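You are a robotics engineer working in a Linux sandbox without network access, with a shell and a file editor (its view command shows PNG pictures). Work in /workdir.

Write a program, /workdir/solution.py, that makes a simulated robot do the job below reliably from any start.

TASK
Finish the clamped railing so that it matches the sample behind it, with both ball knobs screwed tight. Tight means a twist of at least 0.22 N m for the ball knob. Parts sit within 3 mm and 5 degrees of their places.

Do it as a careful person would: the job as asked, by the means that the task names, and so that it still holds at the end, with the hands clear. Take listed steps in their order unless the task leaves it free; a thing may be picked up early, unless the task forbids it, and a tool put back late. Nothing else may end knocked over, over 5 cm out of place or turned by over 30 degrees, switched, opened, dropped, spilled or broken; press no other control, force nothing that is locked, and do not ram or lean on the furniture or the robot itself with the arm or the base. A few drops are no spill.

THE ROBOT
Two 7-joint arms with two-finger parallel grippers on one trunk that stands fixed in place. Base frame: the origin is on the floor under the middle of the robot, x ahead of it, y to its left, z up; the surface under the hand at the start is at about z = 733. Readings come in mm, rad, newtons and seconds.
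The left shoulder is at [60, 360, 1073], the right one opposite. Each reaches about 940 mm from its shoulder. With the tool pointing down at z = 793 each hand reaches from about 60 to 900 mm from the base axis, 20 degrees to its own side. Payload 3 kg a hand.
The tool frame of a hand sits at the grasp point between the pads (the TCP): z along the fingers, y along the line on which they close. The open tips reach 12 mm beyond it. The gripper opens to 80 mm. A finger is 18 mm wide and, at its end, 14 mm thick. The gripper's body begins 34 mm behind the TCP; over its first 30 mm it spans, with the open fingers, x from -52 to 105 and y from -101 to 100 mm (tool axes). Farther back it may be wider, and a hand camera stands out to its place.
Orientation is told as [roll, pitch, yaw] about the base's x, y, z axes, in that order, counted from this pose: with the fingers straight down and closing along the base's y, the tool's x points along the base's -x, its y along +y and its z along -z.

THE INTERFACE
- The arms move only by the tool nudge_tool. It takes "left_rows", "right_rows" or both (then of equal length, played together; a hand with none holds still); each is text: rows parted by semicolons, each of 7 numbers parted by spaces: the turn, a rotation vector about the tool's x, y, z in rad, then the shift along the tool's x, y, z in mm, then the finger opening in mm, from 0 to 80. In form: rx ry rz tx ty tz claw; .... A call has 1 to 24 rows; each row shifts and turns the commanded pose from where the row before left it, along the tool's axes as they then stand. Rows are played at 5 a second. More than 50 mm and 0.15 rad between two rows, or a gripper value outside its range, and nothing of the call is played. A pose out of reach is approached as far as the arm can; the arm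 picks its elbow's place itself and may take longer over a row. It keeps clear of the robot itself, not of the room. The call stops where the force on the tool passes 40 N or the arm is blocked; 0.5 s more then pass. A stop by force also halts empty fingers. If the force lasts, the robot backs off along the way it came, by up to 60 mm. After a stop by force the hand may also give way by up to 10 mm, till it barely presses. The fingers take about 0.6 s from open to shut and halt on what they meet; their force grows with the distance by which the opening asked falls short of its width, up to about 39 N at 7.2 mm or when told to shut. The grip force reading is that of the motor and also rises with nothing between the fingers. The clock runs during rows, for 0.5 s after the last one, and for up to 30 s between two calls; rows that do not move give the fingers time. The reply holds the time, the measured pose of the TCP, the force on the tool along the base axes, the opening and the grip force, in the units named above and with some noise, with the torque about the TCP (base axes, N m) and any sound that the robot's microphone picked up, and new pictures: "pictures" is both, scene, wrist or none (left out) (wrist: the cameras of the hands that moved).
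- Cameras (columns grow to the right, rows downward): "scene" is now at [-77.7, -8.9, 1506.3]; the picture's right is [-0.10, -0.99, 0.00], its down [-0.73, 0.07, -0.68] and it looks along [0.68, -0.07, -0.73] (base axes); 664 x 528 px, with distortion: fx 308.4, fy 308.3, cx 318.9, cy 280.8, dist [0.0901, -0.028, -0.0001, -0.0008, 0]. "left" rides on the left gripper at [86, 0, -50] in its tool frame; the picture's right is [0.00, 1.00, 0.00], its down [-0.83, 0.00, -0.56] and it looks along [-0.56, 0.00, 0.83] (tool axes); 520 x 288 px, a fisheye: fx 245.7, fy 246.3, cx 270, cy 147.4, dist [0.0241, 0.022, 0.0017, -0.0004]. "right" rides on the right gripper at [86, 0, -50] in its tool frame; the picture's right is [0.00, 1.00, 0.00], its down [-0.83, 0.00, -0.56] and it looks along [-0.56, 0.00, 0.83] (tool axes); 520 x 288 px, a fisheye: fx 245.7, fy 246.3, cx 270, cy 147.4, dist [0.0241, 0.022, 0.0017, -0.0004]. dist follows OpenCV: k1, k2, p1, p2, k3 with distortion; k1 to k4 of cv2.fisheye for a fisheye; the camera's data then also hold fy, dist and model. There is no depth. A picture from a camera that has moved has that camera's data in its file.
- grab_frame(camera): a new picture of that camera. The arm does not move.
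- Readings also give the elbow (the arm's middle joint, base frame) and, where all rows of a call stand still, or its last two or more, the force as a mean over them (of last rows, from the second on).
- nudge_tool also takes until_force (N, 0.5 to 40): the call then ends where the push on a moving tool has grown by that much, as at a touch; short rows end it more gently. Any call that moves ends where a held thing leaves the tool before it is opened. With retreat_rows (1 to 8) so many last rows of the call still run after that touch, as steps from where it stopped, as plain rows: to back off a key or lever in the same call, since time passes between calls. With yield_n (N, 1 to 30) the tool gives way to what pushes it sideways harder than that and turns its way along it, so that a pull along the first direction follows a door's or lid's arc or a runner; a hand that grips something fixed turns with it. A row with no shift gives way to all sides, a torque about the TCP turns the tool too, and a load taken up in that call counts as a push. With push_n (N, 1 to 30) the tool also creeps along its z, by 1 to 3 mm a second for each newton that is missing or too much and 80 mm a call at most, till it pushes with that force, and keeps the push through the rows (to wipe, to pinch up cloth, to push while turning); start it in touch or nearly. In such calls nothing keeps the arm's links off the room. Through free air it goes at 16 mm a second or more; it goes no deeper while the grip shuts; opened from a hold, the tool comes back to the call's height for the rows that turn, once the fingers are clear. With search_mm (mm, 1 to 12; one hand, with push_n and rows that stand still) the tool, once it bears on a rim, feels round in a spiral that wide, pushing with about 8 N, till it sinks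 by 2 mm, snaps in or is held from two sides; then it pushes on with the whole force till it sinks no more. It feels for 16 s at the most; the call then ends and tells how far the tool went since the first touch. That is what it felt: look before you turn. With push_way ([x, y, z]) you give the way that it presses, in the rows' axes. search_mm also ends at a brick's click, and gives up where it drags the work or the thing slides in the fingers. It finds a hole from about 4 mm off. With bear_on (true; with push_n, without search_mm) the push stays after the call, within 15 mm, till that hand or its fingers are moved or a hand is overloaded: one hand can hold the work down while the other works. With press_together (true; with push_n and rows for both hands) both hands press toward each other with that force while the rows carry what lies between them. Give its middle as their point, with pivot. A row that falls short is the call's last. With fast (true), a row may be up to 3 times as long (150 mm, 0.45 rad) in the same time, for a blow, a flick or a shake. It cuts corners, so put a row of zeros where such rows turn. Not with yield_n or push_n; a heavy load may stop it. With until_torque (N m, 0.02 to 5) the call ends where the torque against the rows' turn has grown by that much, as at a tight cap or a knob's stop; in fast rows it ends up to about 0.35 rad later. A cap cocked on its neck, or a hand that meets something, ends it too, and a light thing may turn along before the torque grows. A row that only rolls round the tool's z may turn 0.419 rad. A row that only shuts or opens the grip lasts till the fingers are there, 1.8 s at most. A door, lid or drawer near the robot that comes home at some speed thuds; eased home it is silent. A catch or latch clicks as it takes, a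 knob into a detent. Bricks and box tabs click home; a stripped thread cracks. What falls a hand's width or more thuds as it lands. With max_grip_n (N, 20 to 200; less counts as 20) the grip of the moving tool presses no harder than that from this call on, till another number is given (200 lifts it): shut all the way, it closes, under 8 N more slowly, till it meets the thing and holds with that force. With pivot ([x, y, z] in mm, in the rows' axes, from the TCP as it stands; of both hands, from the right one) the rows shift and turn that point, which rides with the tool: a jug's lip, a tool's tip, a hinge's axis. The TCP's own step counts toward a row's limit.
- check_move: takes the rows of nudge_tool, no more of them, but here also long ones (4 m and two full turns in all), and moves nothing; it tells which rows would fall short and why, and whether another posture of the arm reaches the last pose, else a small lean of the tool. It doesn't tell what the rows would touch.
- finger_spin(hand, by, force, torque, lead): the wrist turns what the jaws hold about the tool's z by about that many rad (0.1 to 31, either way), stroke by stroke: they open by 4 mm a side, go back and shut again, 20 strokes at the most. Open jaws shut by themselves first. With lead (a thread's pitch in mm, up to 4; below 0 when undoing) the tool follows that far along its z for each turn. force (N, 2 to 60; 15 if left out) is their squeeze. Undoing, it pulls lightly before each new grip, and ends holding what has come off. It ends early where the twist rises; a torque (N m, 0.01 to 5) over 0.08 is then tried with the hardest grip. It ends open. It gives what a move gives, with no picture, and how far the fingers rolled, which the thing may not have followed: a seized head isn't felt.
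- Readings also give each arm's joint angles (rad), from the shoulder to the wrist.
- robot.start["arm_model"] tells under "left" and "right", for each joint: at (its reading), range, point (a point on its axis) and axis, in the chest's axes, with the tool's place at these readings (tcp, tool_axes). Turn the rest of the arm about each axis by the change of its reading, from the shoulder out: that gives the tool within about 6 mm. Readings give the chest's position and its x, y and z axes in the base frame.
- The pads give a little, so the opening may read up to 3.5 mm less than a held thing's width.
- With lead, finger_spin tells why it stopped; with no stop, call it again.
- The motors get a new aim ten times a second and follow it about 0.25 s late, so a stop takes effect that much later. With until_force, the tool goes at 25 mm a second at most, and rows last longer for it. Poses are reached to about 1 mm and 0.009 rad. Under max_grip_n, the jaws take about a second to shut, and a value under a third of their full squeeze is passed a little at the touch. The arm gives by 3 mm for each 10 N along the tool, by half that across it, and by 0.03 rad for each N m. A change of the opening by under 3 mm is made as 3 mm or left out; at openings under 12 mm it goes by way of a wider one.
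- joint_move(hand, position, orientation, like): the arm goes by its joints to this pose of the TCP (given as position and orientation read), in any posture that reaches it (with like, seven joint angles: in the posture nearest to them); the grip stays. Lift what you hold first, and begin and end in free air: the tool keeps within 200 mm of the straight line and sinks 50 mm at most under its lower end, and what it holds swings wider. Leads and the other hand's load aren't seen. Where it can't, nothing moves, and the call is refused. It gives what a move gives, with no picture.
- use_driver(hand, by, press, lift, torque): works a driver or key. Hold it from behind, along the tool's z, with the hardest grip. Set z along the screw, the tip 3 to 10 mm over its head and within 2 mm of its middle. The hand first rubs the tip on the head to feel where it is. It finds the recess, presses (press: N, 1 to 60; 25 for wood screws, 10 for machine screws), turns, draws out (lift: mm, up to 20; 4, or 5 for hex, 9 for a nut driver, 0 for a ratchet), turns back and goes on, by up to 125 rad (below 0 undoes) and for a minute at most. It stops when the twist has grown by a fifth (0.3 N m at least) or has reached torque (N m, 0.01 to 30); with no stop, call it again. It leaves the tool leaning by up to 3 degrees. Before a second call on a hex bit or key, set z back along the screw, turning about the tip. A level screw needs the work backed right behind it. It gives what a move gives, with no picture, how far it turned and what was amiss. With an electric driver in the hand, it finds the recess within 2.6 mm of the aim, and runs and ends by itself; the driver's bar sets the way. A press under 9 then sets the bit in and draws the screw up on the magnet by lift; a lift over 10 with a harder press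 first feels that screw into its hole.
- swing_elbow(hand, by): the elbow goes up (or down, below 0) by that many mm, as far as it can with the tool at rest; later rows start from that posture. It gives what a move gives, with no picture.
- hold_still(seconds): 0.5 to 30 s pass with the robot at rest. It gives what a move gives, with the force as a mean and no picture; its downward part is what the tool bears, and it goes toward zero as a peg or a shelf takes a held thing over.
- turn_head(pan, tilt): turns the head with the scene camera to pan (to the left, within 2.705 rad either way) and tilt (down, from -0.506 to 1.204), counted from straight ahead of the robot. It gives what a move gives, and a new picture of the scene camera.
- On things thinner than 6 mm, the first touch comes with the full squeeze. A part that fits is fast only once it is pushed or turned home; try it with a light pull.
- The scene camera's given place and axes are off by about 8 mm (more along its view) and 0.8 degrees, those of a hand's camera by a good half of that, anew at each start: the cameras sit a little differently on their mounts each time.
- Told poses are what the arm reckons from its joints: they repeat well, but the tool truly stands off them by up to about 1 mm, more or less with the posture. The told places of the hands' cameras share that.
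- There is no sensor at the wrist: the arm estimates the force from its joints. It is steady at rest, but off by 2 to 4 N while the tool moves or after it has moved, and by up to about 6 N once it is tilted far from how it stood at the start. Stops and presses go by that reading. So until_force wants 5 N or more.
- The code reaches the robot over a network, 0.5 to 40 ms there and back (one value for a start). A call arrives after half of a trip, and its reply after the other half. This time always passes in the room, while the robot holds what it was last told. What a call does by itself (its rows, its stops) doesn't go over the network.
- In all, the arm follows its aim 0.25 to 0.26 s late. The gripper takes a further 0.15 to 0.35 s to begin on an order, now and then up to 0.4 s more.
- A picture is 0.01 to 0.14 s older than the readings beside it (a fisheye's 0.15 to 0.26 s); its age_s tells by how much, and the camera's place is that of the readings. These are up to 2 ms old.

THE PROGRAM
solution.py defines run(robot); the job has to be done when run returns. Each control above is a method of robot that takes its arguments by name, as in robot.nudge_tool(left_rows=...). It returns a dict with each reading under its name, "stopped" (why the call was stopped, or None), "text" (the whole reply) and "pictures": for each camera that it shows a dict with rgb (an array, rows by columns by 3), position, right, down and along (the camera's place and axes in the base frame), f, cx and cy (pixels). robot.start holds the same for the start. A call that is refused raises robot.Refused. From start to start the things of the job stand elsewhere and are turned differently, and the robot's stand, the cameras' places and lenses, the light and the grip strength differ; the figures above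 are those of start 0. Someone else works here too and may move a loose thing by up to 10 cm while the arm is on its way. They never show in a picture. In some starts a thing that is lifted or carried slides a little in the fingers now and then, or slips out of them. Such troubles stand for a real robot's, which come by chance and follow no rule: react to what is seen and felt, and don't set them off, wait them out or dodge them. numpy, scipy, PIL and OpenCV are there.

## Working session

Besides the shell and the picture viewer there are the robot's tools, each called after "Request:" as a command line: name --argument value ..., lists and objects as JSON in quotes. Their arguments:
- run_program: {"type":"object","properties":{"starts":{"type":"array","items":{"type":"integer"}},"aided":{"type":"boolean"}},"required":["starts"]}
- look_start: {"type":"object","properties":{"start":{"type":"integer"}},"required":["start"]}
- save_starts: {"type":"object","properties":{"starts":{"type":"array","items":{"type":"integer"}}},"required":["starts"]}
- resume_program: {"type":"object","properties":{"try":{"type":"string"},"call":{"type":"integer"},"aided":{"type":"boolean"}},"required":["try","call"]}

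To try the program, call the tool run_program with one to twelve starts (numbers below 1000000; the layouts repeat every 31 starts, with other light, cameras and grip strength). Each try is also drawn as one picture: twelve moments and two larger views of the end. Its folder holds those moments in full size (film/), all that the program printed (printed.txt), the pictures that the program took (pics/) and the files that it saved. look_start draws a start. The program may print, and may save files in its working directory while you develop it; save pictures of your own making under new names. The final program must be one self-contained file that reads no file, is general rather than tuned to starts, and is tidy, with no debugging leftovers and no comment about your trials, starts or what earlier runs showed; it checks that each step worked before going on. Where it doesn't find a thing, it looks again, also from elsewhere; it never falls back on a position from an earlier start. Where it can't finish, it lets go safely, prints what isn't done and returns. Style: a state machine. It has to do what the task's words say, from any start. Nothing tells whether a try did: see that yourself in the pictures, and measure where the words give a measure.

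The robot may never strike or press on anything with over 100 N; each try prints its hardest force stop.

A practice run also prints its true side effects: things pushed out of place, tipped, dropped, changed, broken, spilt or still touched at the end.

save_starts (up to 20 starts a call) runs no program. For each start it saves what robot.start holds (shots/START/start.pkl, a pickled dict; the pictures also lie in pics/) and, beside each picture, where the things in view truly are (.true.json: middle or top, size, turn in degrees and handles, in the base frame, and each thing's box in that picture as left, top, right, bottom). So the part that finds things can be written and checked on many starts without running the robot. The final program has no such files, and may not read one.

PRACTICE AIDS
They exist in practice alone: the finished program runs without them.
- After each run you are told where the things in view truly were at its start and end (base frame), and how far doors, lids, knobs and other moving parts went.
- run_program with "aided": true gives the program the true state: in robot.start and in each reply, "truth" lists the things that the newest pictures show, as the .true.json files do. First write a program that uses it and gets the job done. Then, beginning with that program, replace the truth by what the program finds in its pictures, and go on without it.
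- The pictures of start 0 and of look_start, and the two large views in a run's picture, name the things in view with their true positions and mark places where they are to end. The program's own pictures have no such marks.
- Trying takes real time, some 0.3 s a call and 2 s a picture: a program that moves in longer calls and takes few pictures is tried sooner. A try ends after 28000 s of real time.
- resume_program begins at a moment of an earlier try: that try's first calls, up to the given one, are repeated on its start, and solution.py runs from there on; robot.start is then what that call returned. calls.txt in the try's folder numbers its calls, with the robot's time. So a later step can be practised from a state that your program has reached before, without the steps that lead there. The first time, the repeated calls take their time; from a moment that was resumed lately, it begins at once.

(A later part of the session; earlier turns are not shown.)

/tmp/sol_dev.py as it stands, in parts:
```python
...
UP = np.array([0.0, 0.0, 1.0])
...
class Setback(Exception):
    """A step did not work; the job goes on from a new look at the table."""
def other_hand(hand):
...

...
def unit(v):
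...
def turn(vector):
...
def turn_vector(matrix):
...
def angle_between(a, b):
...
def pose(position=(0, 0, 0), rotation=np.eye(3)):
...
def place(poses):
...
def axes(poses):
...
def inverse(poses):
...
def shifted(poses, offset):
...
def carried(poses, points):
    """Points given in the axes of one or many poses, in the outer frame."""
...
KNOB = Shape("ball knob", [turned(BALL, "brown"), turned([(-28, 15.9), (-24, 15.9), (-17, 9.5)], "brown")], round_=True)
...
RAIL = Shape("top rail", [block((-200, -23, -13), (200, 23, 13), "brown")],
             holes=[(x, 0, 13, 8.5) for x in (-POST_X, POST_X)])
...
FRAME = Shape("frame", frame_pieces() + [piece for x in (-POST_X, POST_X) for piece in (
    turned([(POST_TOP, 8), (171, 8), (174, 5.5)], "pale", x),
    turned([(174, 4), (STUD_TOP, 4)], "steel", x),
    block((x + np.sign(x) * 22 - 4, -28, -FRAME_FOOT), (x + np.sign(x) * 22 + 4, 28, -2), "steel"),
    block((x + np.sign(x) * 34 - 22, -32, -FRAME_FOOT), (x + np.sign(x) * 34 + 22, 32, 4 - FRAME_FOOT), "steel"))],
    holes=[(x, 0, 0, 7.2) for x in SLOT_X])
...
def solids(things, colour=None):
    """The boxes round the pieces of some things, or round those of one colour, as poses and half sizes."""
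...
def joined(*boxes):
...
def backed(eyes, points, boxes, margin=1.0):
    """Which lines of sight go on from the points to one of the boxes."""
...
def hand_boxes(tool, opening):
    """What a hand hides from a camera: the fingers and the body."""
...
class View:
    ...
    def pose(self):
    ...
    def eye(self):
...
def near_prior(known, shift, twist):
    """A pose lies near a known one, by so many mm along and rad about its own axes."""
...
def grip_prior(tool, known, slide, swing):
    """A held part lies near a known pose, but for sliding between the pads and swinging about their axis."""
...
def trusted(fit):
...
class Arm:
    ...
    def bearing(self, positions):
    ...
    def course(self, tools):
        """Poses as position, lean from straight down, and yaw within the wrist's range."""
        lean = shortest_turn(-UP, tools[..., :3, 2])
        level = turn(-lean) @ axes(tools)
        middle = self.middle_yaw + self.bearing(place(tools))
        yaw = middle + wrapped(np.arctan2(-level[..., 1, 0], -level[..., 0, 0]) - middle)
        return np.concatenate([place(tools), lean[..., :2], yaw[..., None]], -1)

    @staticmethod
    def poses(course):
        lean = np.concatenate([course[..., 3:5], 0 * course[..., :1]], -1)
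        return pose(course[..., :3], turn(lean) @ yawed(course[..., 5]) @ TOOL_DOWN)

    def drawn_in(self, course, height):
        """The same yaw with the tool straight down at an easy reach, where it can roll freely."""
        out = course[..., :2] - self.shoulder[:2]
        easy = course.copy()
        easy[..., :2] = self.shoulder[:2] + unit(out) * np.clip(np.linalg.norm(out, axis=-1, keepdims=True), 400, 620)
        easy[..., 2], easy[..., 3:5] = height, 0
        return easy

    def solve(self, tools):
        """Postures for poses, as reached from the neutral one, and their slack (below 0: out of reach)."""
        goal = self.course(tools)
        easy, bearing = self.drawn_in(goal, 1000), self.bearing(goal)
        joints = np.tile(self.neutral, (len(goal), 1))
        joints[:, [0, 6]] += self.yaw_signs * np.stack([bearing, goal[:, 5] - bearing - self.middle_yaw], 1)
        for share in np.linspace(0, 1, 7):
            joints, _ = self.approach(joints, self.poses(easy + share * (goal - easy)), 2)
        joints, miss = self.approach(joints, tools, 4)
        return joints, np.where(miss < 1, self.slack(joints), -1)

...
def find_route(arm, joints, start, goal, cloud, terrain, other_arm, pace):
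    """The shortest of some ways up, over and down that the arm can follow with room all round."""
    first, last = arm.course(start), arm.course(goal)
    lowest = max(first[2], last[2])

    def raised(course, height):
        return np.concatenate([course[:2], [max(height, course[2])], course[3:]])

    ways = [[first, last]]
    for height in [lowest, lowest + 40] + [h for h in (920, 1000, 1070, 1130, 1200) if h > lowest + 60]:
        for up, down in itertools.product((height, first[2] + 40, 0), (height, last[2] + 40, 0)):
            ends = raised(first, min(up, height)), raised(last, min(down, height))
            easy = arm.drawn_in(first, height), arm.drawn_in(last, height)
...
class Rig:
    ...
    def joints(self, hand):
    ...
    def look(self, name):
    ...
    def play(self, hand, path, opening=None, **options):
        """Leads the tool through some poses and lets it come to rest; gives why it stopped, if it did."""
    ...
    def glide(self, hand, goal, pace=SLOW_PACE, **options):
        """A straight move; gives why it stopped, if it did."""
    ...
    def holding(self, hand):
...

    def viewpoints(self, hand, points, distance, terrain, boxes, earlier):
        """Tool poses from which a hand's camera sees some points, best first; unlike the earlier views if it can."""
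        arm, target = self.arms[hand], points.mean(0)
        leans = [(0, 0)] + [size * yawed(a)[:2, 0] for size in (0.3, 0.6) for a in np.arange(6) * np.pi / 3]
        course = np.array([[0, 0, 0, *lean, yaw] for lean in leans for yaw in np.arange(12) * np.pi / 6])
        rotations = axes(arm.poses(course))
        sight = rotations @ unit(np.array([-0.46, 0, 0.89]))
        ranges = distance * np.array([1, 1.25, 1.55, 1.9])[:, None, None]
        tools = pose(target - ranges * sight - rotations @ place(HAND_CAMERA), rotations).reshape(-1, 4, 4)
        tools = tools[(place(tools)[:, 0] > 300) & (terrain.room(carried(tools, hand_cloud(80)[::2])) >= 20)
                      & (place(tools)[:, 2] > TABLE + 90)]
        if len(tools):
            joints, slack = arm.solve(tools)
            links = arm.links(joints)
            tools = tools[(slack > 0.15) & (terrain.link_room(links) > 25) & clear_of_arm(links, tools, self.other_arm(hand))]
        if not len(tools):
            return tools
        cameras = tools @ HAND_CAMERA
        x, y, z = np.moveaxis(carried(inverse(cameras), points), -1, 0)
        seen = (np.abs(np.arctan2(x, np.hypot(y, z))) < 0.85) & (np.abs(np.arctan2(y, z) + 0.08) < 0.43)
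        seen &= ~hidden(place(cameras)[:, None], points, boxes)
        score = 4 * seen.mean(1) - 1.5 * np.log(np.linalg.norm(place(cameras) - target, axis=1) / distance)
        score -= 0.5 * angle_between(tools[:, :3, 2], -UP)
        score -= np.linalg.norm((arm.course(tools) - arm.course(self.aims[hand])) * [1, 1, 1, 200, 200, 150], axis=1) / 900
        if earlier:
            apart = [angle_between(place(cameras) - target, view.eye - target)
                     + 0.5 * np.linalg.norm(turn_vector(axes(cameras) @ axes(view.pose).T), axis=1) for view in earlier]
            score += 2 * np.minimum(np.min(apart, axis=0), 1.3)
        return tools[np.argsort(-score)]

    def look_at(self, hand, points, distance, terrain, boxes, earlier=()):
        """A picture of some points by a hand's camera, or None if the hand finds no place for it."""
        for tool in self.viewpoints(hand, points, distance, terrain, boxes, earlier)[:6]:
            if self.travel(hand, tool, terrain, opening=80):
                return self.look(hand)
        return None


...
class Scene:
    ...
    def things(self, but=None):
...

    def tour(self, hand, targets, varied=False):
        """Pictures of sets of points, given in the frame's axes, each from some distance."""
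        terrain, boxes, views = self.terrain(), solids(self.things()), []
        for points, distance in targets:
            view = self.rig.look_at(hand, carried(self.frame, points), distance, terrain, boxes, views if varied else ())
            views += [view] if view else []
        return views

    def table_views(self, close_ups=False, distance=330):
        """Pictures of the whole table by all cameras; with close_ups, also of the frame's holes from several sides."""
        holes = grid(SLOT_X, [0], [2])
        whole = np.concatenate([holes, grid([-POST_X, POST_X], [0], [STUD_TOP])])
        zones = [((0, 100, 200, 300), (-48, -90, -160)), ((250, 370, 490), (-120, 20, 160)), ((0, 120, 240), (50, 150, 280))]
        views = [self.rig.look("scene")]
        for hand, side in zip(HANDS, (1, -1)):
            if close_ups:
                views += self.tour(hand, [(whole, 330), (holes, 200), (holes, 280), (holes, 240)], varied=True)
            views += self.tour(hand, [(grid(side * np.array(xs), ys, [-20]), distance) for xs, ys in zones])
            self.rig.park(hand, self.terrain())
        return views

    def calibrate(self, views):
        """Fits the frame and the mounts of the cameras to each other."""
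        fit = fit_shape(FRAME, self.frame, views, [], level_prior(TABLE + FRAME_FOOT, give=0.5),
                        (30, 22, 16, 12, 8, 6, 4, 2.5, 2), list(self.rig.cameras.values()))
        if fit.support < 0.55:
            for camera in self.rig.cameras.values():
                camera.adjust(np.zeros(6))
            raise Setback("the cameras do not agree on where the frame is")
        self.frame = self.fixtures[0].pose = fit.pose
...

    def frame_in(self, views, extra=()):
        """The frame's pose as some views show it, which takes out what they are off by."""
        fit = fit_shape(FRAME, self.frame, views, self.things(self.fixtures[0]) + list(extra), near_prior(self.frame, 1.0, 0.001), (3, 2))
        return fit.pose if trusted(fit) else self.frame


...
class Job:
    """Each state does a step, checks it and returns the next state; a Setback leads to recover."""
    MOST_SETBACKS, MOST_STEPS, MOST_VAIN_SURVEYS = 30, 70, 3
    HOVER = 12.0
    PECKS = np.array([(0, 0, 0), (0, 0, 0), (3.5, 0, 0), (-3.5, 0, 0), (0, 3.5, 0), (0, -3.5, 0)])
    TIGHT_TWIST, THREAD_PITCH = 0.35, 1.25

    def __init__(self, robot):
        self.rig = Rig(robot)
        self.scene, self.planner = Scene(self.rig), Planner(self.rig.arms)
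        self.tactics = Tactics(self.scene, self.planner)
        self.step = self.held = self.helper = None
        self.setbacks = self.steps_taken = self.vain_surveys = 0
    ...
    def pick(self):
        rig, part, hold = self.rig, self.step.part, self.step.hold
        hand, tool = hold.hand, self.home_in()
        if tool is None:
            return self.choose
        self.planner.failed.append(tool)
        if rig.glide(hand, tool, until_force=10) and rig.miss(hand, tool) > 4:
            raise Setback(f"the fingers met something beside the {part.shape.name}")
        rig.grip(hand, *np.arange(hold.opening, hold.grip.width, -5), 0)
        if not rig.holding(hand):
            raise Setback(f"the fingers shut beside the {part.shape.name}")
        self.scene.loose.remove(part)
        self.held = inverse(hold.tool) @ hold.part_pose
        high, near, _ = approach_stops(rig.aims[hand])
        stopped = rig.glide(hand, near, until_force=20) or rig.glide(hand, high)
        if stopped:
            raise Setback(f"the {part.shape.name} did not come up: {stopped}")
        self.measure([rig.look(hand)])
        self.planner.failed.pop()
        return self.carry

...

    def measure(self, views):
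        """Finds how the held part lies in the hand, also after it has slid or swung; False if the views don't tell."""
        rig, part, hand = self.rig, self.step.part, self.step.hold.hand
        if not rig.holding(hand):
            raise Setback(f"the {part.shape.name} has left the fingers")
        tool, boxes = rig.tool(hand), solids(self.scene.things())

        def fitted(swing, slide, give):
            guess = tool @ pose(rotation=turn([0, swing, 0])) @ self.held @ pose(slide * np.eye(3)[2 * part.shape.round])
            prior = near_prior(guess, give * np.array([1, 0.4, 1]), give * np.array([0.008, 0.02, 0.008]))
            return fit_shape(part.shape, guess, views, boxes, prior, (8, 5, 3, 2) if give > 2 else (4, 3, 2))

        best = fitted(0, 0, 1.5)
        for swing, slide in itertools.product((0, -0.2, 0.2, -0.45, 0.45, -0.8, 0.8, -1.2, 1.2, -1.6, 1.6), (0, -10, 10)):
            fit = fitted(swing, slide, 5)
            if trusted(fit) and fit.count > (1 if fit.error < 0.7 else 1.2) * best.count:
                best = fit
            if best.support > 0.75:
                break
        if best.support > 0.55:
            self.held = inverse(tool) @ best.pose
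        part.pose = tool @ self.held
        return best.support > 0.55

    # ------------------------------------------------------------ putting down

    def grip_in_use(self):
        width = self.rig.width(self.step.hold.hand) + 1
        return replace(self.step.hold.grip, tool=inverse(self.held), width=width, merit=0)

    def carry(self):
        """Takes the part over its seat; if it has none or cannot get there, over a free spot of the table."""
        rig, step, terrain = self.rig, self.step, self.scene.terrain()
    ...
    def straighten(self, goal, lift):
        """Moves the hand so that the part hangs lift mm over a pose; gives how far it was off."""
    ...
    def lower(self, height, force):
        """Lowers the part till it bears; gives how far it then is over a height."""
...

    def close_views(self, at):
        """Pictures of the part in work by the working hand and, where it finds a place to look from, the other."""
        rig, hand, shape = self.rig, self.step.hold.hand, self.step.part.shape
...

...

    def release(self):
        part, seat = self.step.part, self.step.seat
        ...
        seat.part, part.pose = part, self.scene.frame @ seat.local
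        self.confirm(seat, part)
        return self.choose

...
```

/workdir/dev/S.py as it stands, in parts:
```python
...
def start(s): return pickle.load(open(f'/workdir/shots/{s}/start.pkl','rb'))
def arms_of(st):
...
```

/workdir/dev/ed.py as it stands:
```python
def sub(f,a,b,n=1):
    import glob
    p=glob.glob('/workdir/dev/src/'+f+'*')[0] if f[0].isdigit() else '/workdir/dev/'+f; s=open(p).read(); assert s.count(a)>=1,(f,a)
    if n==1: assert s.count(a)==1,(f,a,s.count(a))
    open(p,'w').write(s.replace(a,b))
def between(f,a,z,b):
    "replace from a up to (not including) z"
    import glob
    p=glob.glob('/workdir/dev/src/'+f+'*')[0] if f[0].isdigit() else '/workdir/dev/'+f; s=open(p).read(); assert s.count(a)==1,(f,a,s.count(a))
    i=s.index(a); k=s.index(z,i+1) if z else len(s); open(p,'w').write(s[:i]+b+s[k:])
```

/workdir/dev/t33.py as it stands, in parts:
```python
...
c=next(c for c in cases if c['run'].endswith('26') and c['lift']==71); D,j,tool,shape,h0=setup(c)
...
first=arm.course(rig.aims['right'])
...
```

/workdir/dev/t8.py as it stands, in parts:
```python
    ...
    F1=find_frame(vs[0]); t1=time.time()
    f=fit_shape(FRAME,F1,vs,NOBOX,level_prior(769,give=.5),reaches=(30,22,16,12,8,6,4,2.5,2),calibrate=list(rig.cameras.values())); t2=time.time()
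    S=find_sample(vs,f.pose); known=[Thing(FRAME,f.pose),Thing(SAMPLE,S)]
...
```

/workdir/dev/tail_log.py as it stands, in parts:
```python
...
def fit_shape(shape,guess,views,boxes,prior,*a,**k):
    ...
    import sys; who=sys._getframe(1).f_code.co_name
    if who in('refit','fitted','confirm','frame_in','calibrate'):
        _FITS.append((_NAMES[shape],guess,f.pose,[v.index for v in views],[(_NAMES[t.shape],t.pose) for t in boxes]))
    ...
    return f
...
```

```bash
cd /workdir/dev; export OMP_NUM_THREADS=1 OPENBLAS_NUM_THREADS=1; sed -i 's/NOBOX,level_prior/[],level_prior/' t8.py; (python3 t8.py $(seq 0 2 30) > /tmp/o1.txt 2>&1 &) ; python3 t8.py $(seq 1 2 29) > /tmp/o2.txt 2>&1; sleep 20; cat /tmp/o1.txt /tmp/o2.txt | sort -n; cat t13.py | head -30
```

```text
0 [ 0.9  0.6 -0.3] 0.9 btbtb 10 9s te2 te1 ba2 br1 br1 br1 to1 ba2
1 [ 0.4 -0.1 -0.1] 0.86 btbtb 10 12s te1 br1 br1 br1 te1 to0 ba1 ba1
2 [-0.  -0.2  0.3] 0.88 btbtb 10 8s te1 te0 to1 br0 br1 br0 ba0 ba0
3 [-0.3 -0.3 -0.4] 0.79 btbtb 10 12s te0 br1 br1 br1 te0 to0 ba0 ba1
4 [ 0.8 -1.3  0.7] 0.88 btbtb 10 11s te2 te2 br1 br1 br1 to2 ba1 ba1
5 [ 0.3  0.1 -0.5] 0.86 btbtb 10 12s te1 te1 br1 br1 to1 ba1 ba1 br1
6 [ 0.3  0.6 -0.3] 0.79 btbtb 10 16s to1 ba1 ba1 br1 te1 te1 br4 br1
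7 [ 0.1 -0.1  0.1] 0.88 btbtb 10 7s te1 te1 to0 ba1 ba1 br1 br1 br0
8 [ 0.  -0.2 -0.1] 0.87 btbtb 10 8s te1 te0 br1 br1 br1 to1 ba1 ba0
9 [ 0.2 -0.3 -0.2] 0.88 btbtb 10 8s te0 te0 to1 ba1 br1 br0 br0 ba1
10 [ 0.3 -0.7  1.2] 0.86 btbtb 10 15s te1 br2 br1 br1 te1 to1 ba2 ba1
11 [0.  0.1 0. ] 0.88 btbtb 10 9s te0 te0 br2 br1 br0 to0 ba1 ba1
12 [ 0.6 -0.5 -1.1] 0.91 btbtb 10 12s te1 te1 ba1 br1 br1 br2 to2 ba1
13 [-0.2  0.2  0.2] 0.75 btbtb 10 18s te0 te0 ba1 br1 br1 to1 ba1 br0
14 [-0.5 -0.5  0. ] 0.95 btbtb 10 9s te1 te1 br1 br1 br1 to1 ba1 ba1
15 [ 0.1 -0.1 -0.3] 0.88 btbtb 10 9s te0 te1 to1 ba1 br1 br1 br1 ba1
16 [ 0.5  0.  -0.8] 0.9 btbtb 10 12s te1 te1 ba1 br1 br2 br1 to1 ba1
17 [0.4 0.1 0.4] 0.87 btbtb 10 11s te0 te1 to0 ba1 br1 br0 br2 ba1
18 [ 0.1  0.2 -0.8] 0.93 btbtb 10 11s te1 te1 br0 br0 br1 to1 ba1 ba2
19 [-0.  -0.8  0. ] 0.94 btbtb 10 6s te1 te1 to0 ba1 ba1 br1 br1 br1
20 [-0.  -0.4 -1.2] 0.85 btbtb 10 10s te1 te1 br2 br2 br2 to1 ba1 ba1
21 [0.1 0.9 0.6] 0.87 btbtb 10 12s te1 te1 to2 ba1 br1 br2 br1 ba1
22 [ 0.2 -0.5 -0.1] 0.91 btbtb 10 10s te1 te1 br1 br0 br1 to0 ba1 ba1
23 [ 0.3 -0.3  0.5] 0.87 btbtb 10 10s te0 te0 to1 ba0 br1 br1 br1 ba1
24 [ 1.  -0.4 -1.2] 0.86 btbtb 10 15s te2 te2 ba2 br2 br3 to2 ba2 br2
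25 [ 0.4  0.3 -0.1] 0.85 btbtb 10 14s te0 te1 br1 br1 br0 to1 ba1 ba1
26 [-0.2  0.1  0.2] 0.85 btbtb 10 8s te1 te1 to1 ba0 br1 br1 br1 ba0
27 [-0.1  1.1 -0.1] 0.81 btbtb 10 20s te2 to1 br2 te2 ba2 ba2 br1 br1
28 [ 0.  -0.   0.4] 0.85 btbtb 10 10s te0 te0 to0 br1 br0 br1 ba0 ba0
29 [ 0.2  0.  -1. ] 0.94 btbtb 10 8s te1 te1 to1 br1 br1 br2 ba1 ba1
30 [ 0.6  0.7 -0.7] 0.91 btbtb 10 12s te2 te1 ba1 br1 br1 to1 ba2 br1
from S import *
def draw(th,hands=(),sc=0.9):
    F=place(th[0].pose); im=np.full((int(620*sc),int(700*sc),3),255,np.uint8)
    def px(p): return np.stack([(F[1]+480-p[...,1])*sc,(F[0]+390-p[...,0])*sc],-1).astype(np.int32)
    for t in th:
        for pc in t.shape.pieces:
            c=carried(t.pose,pc.corners); col=(0,0,200) if c[:,2].max()>850 else (90,90,90)
            cv2.polylines(im,[cv2.convexHull(px(c))],True,col,1)
    for tool,op in hands:
        for p in px(carried(tool,hand_cloud(op))): cv2.circle(im,tuple(p),1,(0,160,0),-1)
    return im
if __name__=='__main__':
  ims=[]
  for s in map(int,sys.argv[1:]):
    th=found(s); F=th[0].pose; P=Planner(arms_of(start(s))); t0=time.time()
    im=draw(th); cv2.putText(im,f'{s} {place(F)[:2].round()}',(10,20),0,.6,(0,0,0)); ims.append(im)
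    for p in th:
        if p.shape is VASE:
            T=Terrain([q for q in th if q is not p]); f=P.holds(p.shape,p.pose,T)
            if f and f[0].ease>2: continue
            poses=spun_level(p.pose)@spins(VASE,p.pose); G=GRIPS[VASE]
            tools=off_table(np.array([poses@g.tool for g in G])); e=np.array([P.ease(t,g.width,T)[0] for t,g in zip(tools,G)]).ravel(); tools=tools.reshape(-1,4,4)
            k=np.flatnonzero(e>0); line=f'{s} {(place(p.pose)-place(F)).round()} free {len(k)}'
            for h in HANDS:
                if len(k):
                    q,sl=P.arms[h].solve(tools[k]); r=T.room(P.arms[h].links(q)); line+=f' {h}: reach {(sl>.04).sum()} linkroom {sorted(set(r[sl>.04]))}'
            print(line)
  sheet(ims)
```

```bash
cd /workdir/dev; export OMP_NUM_THREADS=1 OPENBLAS_NUM_THREADS=1; python3 - <<'E'
from ed import *
# --- arm: yaw clip + both branches
sub('05','''        """The same yaw with the tool straight down at an easy reach, where it can roll freely."""
''','''        """About the same yaw with the tool straight down at an easy reach, where it can roll freely."""
''')
sub('05','''        easy[..., 2], easy[..., 3:5] = height, 0
''','''        middle = self.middle_yaw + self.bearing(course)
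        easy[..., 2], easy[..., 3:5], easy[..., 5] = height, 0, np.clip(course[..., 5], middle - 2.6, middle + 2.6)
''')
sub('05','goal[:, 5] - bearing - self.middle_yaw], 1)','easy[:, 5] - bearing - self.middle_yaw], 1)')
sub('05','''    first, last = arm.course(start), arm.course(goal)
    lowest''','''    first, last = arm.course(start), arm.course(goal)
    first[5] += 2 * np.pi * np.round((arm.rough_yaw(joints, first) - first[5]) / (2 * np.pi))
    lowest''')
sub('05','''    @staticmethod
    def poses(course):''','''    def rough_yaw(self, joints, course):
        """The tool's yaw as the wrist's joints tell it, which says on which side of its range the wrist is."""
        return self.middle_yaw + self.bearing(course) + self.yaw_signs[1] * (joints[6] - self.neutral[6] + joints[4] / 2)

    @staticmethod
    def poses(course):''')
# --- viewpoints with a merit function
sub('07','''    def viewpoints(self, hand, points, distance, terrain, boxes, earlier):
        """Tool poses from which a hand's camera sees some points, best first; unlike the earlier views if it can."""''','''    def viewpoints(self, hand, points, distance, terrain, boxes, merit):
        """Tool poses from which a hand's camera sees some points, best first; merit(cameras) adds to their scores."""''')
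between('07','        if earlier:\n','    def look_at','''        return tools[np.argsort(-score - merit(cameras))]

''')
sub('07','terrain, boxes, earlier=()):','terrain, boxes, merit):')
sub('07','terrain, boxes, earlier)[:6]','terrain, boxes, merit)[:6]')
between('08','    def tour(','    def table_views','''    def tour(self, hand, targets, varied=False):
        """Pictures of sets of points, given in the frame's axes, each from some distance."""
        terrain, boxes, views = self.terrain(), solids(self.things()), []

        def novelty(cameras):
            target = points.mean(0)
            apart = [angle_between(place(cameras) - target, view.eye - target)
                     + 0.5 * np.linalg.norm(turn_vector(axes(cameras) @ axes(view.pose).T), axis=1) for view in views]
            return 2 * np.minimum(np.min(apart, axis=0), 1.3) if varied and views else 0

        for local, distance in targets:
            points = carried(self.frame, local)
            view = self.rig.look_at(hand, points, distance, terrain, boxes, novelty)
            views += [view] if view else []
        return views

    def side_view(self, hand, thing, boxes, axis):
        """A picture of a thing against a plain background, and along an axis if that can be had."""
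        others, cloud = self.things(thing), thing.shape.cloud
        points = carried(thing.pose, cloud[::max(1, len(cloud) // 30)])
        alike = solids(others, thing.shape.colours[-1])

        def clarity(cameras):
            plain = ~backed(place(cameras)[:, None], points, alike, 3)
            return 3 * plain.mean(1) + 2 * np.abs(unit(place(cameras) - place(thing.pose)) @ axis)

        return self.rig.look_at(hand, points, 260, self.terrain(thing, [thing]), joined(solids(others), boxes), clarity)

''')
between('08','    def frame_in(',None,'''    def anchor(self, views, held=None):
        """Takes out what each view is off by, so that it shows the frame where the frame is."""
        others = self.things(self.fixtures[0]) + [held] * bool(held)
        for view in views:
            fit = fit_shape(FRAME, self.frame, [view], others, near_prior(self.frame, 1.0, 0.002), (5, 3, 2))
            if trusted(fit):
                view.told = self.frame @ inverse(fit.pose) @ view.told
        return views
''')
between('10','    def measure(','    # ------------------------------------------------------------ putting down','''    def measure(self, views):
        """Finds how the held part lies in the hand, also after it has slid or swung; False if the views don't tell."""
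        part, hand = self.step.part, self.step.hold.hand
        self.check_held()
        tool, others = views[0].told @ inverse(self.rig.mounts[hand]), self.scene.things()

        def fitted(swing, slide):
            guess = tool @ pose(rotation=turn([0, swing, 0])) @ self.held @ pose(slide * np.eye(3)[2 * part.shape.round])
            prior = grip_prior(tool, guess, 1.5, 0.015 if part.shape is KNOB else 0.05)
            return fit_shape(part.shape, guess, views, others, prior, (8, 5, 3, 2))

        best = fitted(0, 0)
        for slide, swing in itertools.product((0, -10, 10), (0, -0.2, 0.2, -0.45, 0.45, -0.8, 0.8, -1.2, 1.2, -1.6, 1.6)):
            if best.support < 0.72 and (swing or slide):
                fit = fitted(swing, slide)
                best = fit if fit.support > max(0.6, best.support + 0.1) and fit.count > 1.2 * best.count else best
        if best.support > 0.55:
            self.held = inverse(tool) @ best.pose
        part.pose = tool @ self.held
        return best.support > 0.55

    def check_held(self):
        if not self.rig.holding(self.step.hold.hand):
            raise Setback(f"the {self.step.part.shape.name} has left the fingers")

''')
between('10','    def close_views(','    def release(','''    def close_views(self):
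        """Pictures of the part in work by the working hand and, where it finds a place to look from, the other."""
        scene, rig, part, hand = self.scene, self.rig, self.step.part, self.step.hold.hand
        views, tool = [rig.look(hand)], rig.tool(hand)
        if self.helper:
            views.append(rig.look(self.helper))
        elif view := scene.side_view(other_hand(hand), part, hand_boxes(tool, 40), tool[:3, 1]):
            self.helper = other_hand(hand)
            views.append(view)
        return scene.anchor(views, None if part in scene.fitted() else part)

    def fit(self):
        """Lines the part up over its seat by sight and lowers it; tries again, and beside, if it stays high."""
        rig, part, seat, hand = self.rig, self.step.part, self.step.seat, self.step.hold.hand
        lift, across = seat.entry + self.HOVER, unit(rig.aims[hand][:3, 1] * [1, 1, 0])
        for peck in self.PECKS @ np.array([np.cross(across, UP), across]):
            goal = shifted(self.step.hold.part_pose, peck)
            for _ in range(3):
                part.pose = rig.tool(hand) @ self.held
                seen = self.measure(self.close_views())
                if self.straighten(goal, lift) < 5 or not seen:
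                    break
            above = self.lower(goal[2, 3], 15 if part.shape is RAIL else 10)
            if part.shape is KNOB and 8.5 < above < 15:
                rig.play(hand, [], push_n=10, search_mm=5)
                above += (rig.tool(hand) @ self.held)[2, 3] - part.pose[2, 3]
            if above < (9 if part.shape is KNOB else 3):
                return self.screw if part.shape is KNOB else self.release
            rig.glide(hand, shifted(rig.aims[hand], (lift - above) * UP), until_force=20)
        raise Setback(f"the {part.shape.name} does not go into its place")

    def confirm(self):
        """Checks by sight that the part sits in its seat."""
        part = self.step.part
        fit = fit_shape(part.shape, part.pose, self.close_views(), self.scene.things(part), near_prior(part.pose, 2, 0.02), (8, 5, 3, 2))
        if fit.support < 0.55 or apart(part.shape, fit.pose, part.pose) > 4:
            raise Setback(f"the {part.shape.name} does not sit in its place")

''')
sub('10','self.confirm(seat, part)','self.confirm()',2)
sub('10','PECKS = np.array([(0, 0, 0), (0, 0, 0), (3.5, 0, 0), (-3.5, 0, 0), (0, 3.5, 0), (0, -3.5, 0)])','PECKS = np.array([(0, 0), (0, 0), (3.5, 0), (-3.5, 0), (0, 3.5), (0, -3.5)])')
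sub('10','''        if not rig.holding(hand):
            raise Setback(f"the {part.shape.name} has left the fingers")
        part.pose = rig.tool''','''        self.check_held()
        part.pose = rig.tool''')
sub('tail_log.py',"'frame_in',","'anchor',")
E
python3 t33.py | tail -13; cat > t35.py <<'E'
# check the sign convention of rough_yaw
from S import *
A=arms_of(start(0)); rng=np.random.default_rng(0)
for h,arm in A.items():
    n=3000; side=np.sign(arm.shoulder[1])
    C=np.stack([rng.uniform(380,850,n),side*rng.uniform(-100,600,n),rng.uniform(760,1050,n),rng.uniform(-.7,.7,n),rng.uniform(-.7,.7,n),rng.uniform(-4,4,n)],1)
    T=arm.poses(C); q,sl=arm.solve(T); C=arm.course(T); ok=sl>.04; C,q=C[ok],q[ok]
    y=(C[:,5]-arm.middle_yaw-arm.bearing(C))*arm.yaw_signs[1]
    X=np.stack([q[:,6]-arm.neutral[6],q[:,4],q[:,2]],1); k=np.linalg.lstsq(X,y,rcond=None)[0]
    print(h,ok.mean(),k,np.percentile(abs(X@k-y),[50,99,100]),np.percentile([abs(arm.rough_yaw(a,c)-c[5]) for a,c in zip(q,C)],[50,99,100]))
E
python3 t35.py
```

```text
880 880 35.0 24.0 (np.float64(0.19), np.float64(182.0), np.True_)
880 885 35.0 24.0 (np.float64(0.19), np.float64(182.0), np.True_)
880 0 35.0 24.0 (np.float64(0.22), np.float64(173.0), np.True_)
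920 920 35.0 64.0 (np.float64(0.25), np.float64(190.0), np.True_)
920 885 35.0 64.0 (np.float64(0.25), np.float64(185.0), np.True_)
920 0 35.0 64.0 (np.float64(0.26), np.float64(176.0), np.True_)
1000 1000 35.0 110.0 (np.float64(0.4), np.float64(190.0), np.True_)
1000 885 35.0 108.0 (np.float64(0.42), np.float64(185.0), np.True_)
1000 0 35.0 99.0 (np.float64(0.39), np.float64(182.0), np.True_)
1070 1070 35.0 110.0 (np.float64(0.4), np.float64(190.0), np.True_)
1070 885 35.0 108.0 (np.float64(0.42), np.float64(185.0), np.True_)
1070 0 35.0 103.0 (np.float64(0.42), np.float64(187.0), np.True_)
[397.9  -38.3  844.9    0.82  -0.02  -1.59] 0.7852259351587798 0.7609027727564595
left 0.7156666666666667 [1.   0.93 0.09] [0.04 0.3  0.47] [0.14 0.95 1.31]
right 0.71 [1.   0.94 0.09] [0.04 0.3  0.61] [0.14 1.02 1.23]
```

```bash
cd /workdir; ls; ls dev dev/src; wc -l dev/src/*
```

```text
dev
pics
runs
shots
solution.py
start0
dev:
S.py
a.png
b.png
build.py
cam0.py
col.py
col2.py
d0.npy
ed.py
kin0.py
lg.sh
lib0.py
m0.png
m1.png
m1.py
mont.py
sb.sh
src
t1.py
t10.py
t11.py
t12.py
t13.py
t14.py
t15.py
t16.py
t17.py
t18.py
t19.py
t2.py
t20.py
t21.py
t22.py
t23.py
t24.py
t25.py
t26.py
t27.py
t28.py
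t29.py
t3.py
t30.py
t31.py
t32.py
t33.py
t34.py
t35.py
t4.py
t5.py
t6.py
t7.py
t8.py
t9.py
tail_collect.py
tail_hand.py
tail_log.py
tail_survey.py
tile.py

dev/src:
01_base.py
02_shapes.py
03_view.py
04_find.py
05_arm.py
06_grips.py
07_rig.py
08_scene.py
09_tactics.py
10_job.py
    95 dev/src/01_base.py
   212 dev/src/02_shapes.py
   265 dev/src/03_view.py
   211 dev/src/04_find.py
   204 dev/src/05_arm.py
   249 dev/src/06_grips.py
   194 dev/src/07_rig.py
   167 dev/src/08_scene.py
   105 dev/src/09_tactics.py
   364 dev/src/10_job.py
  2066 total
```

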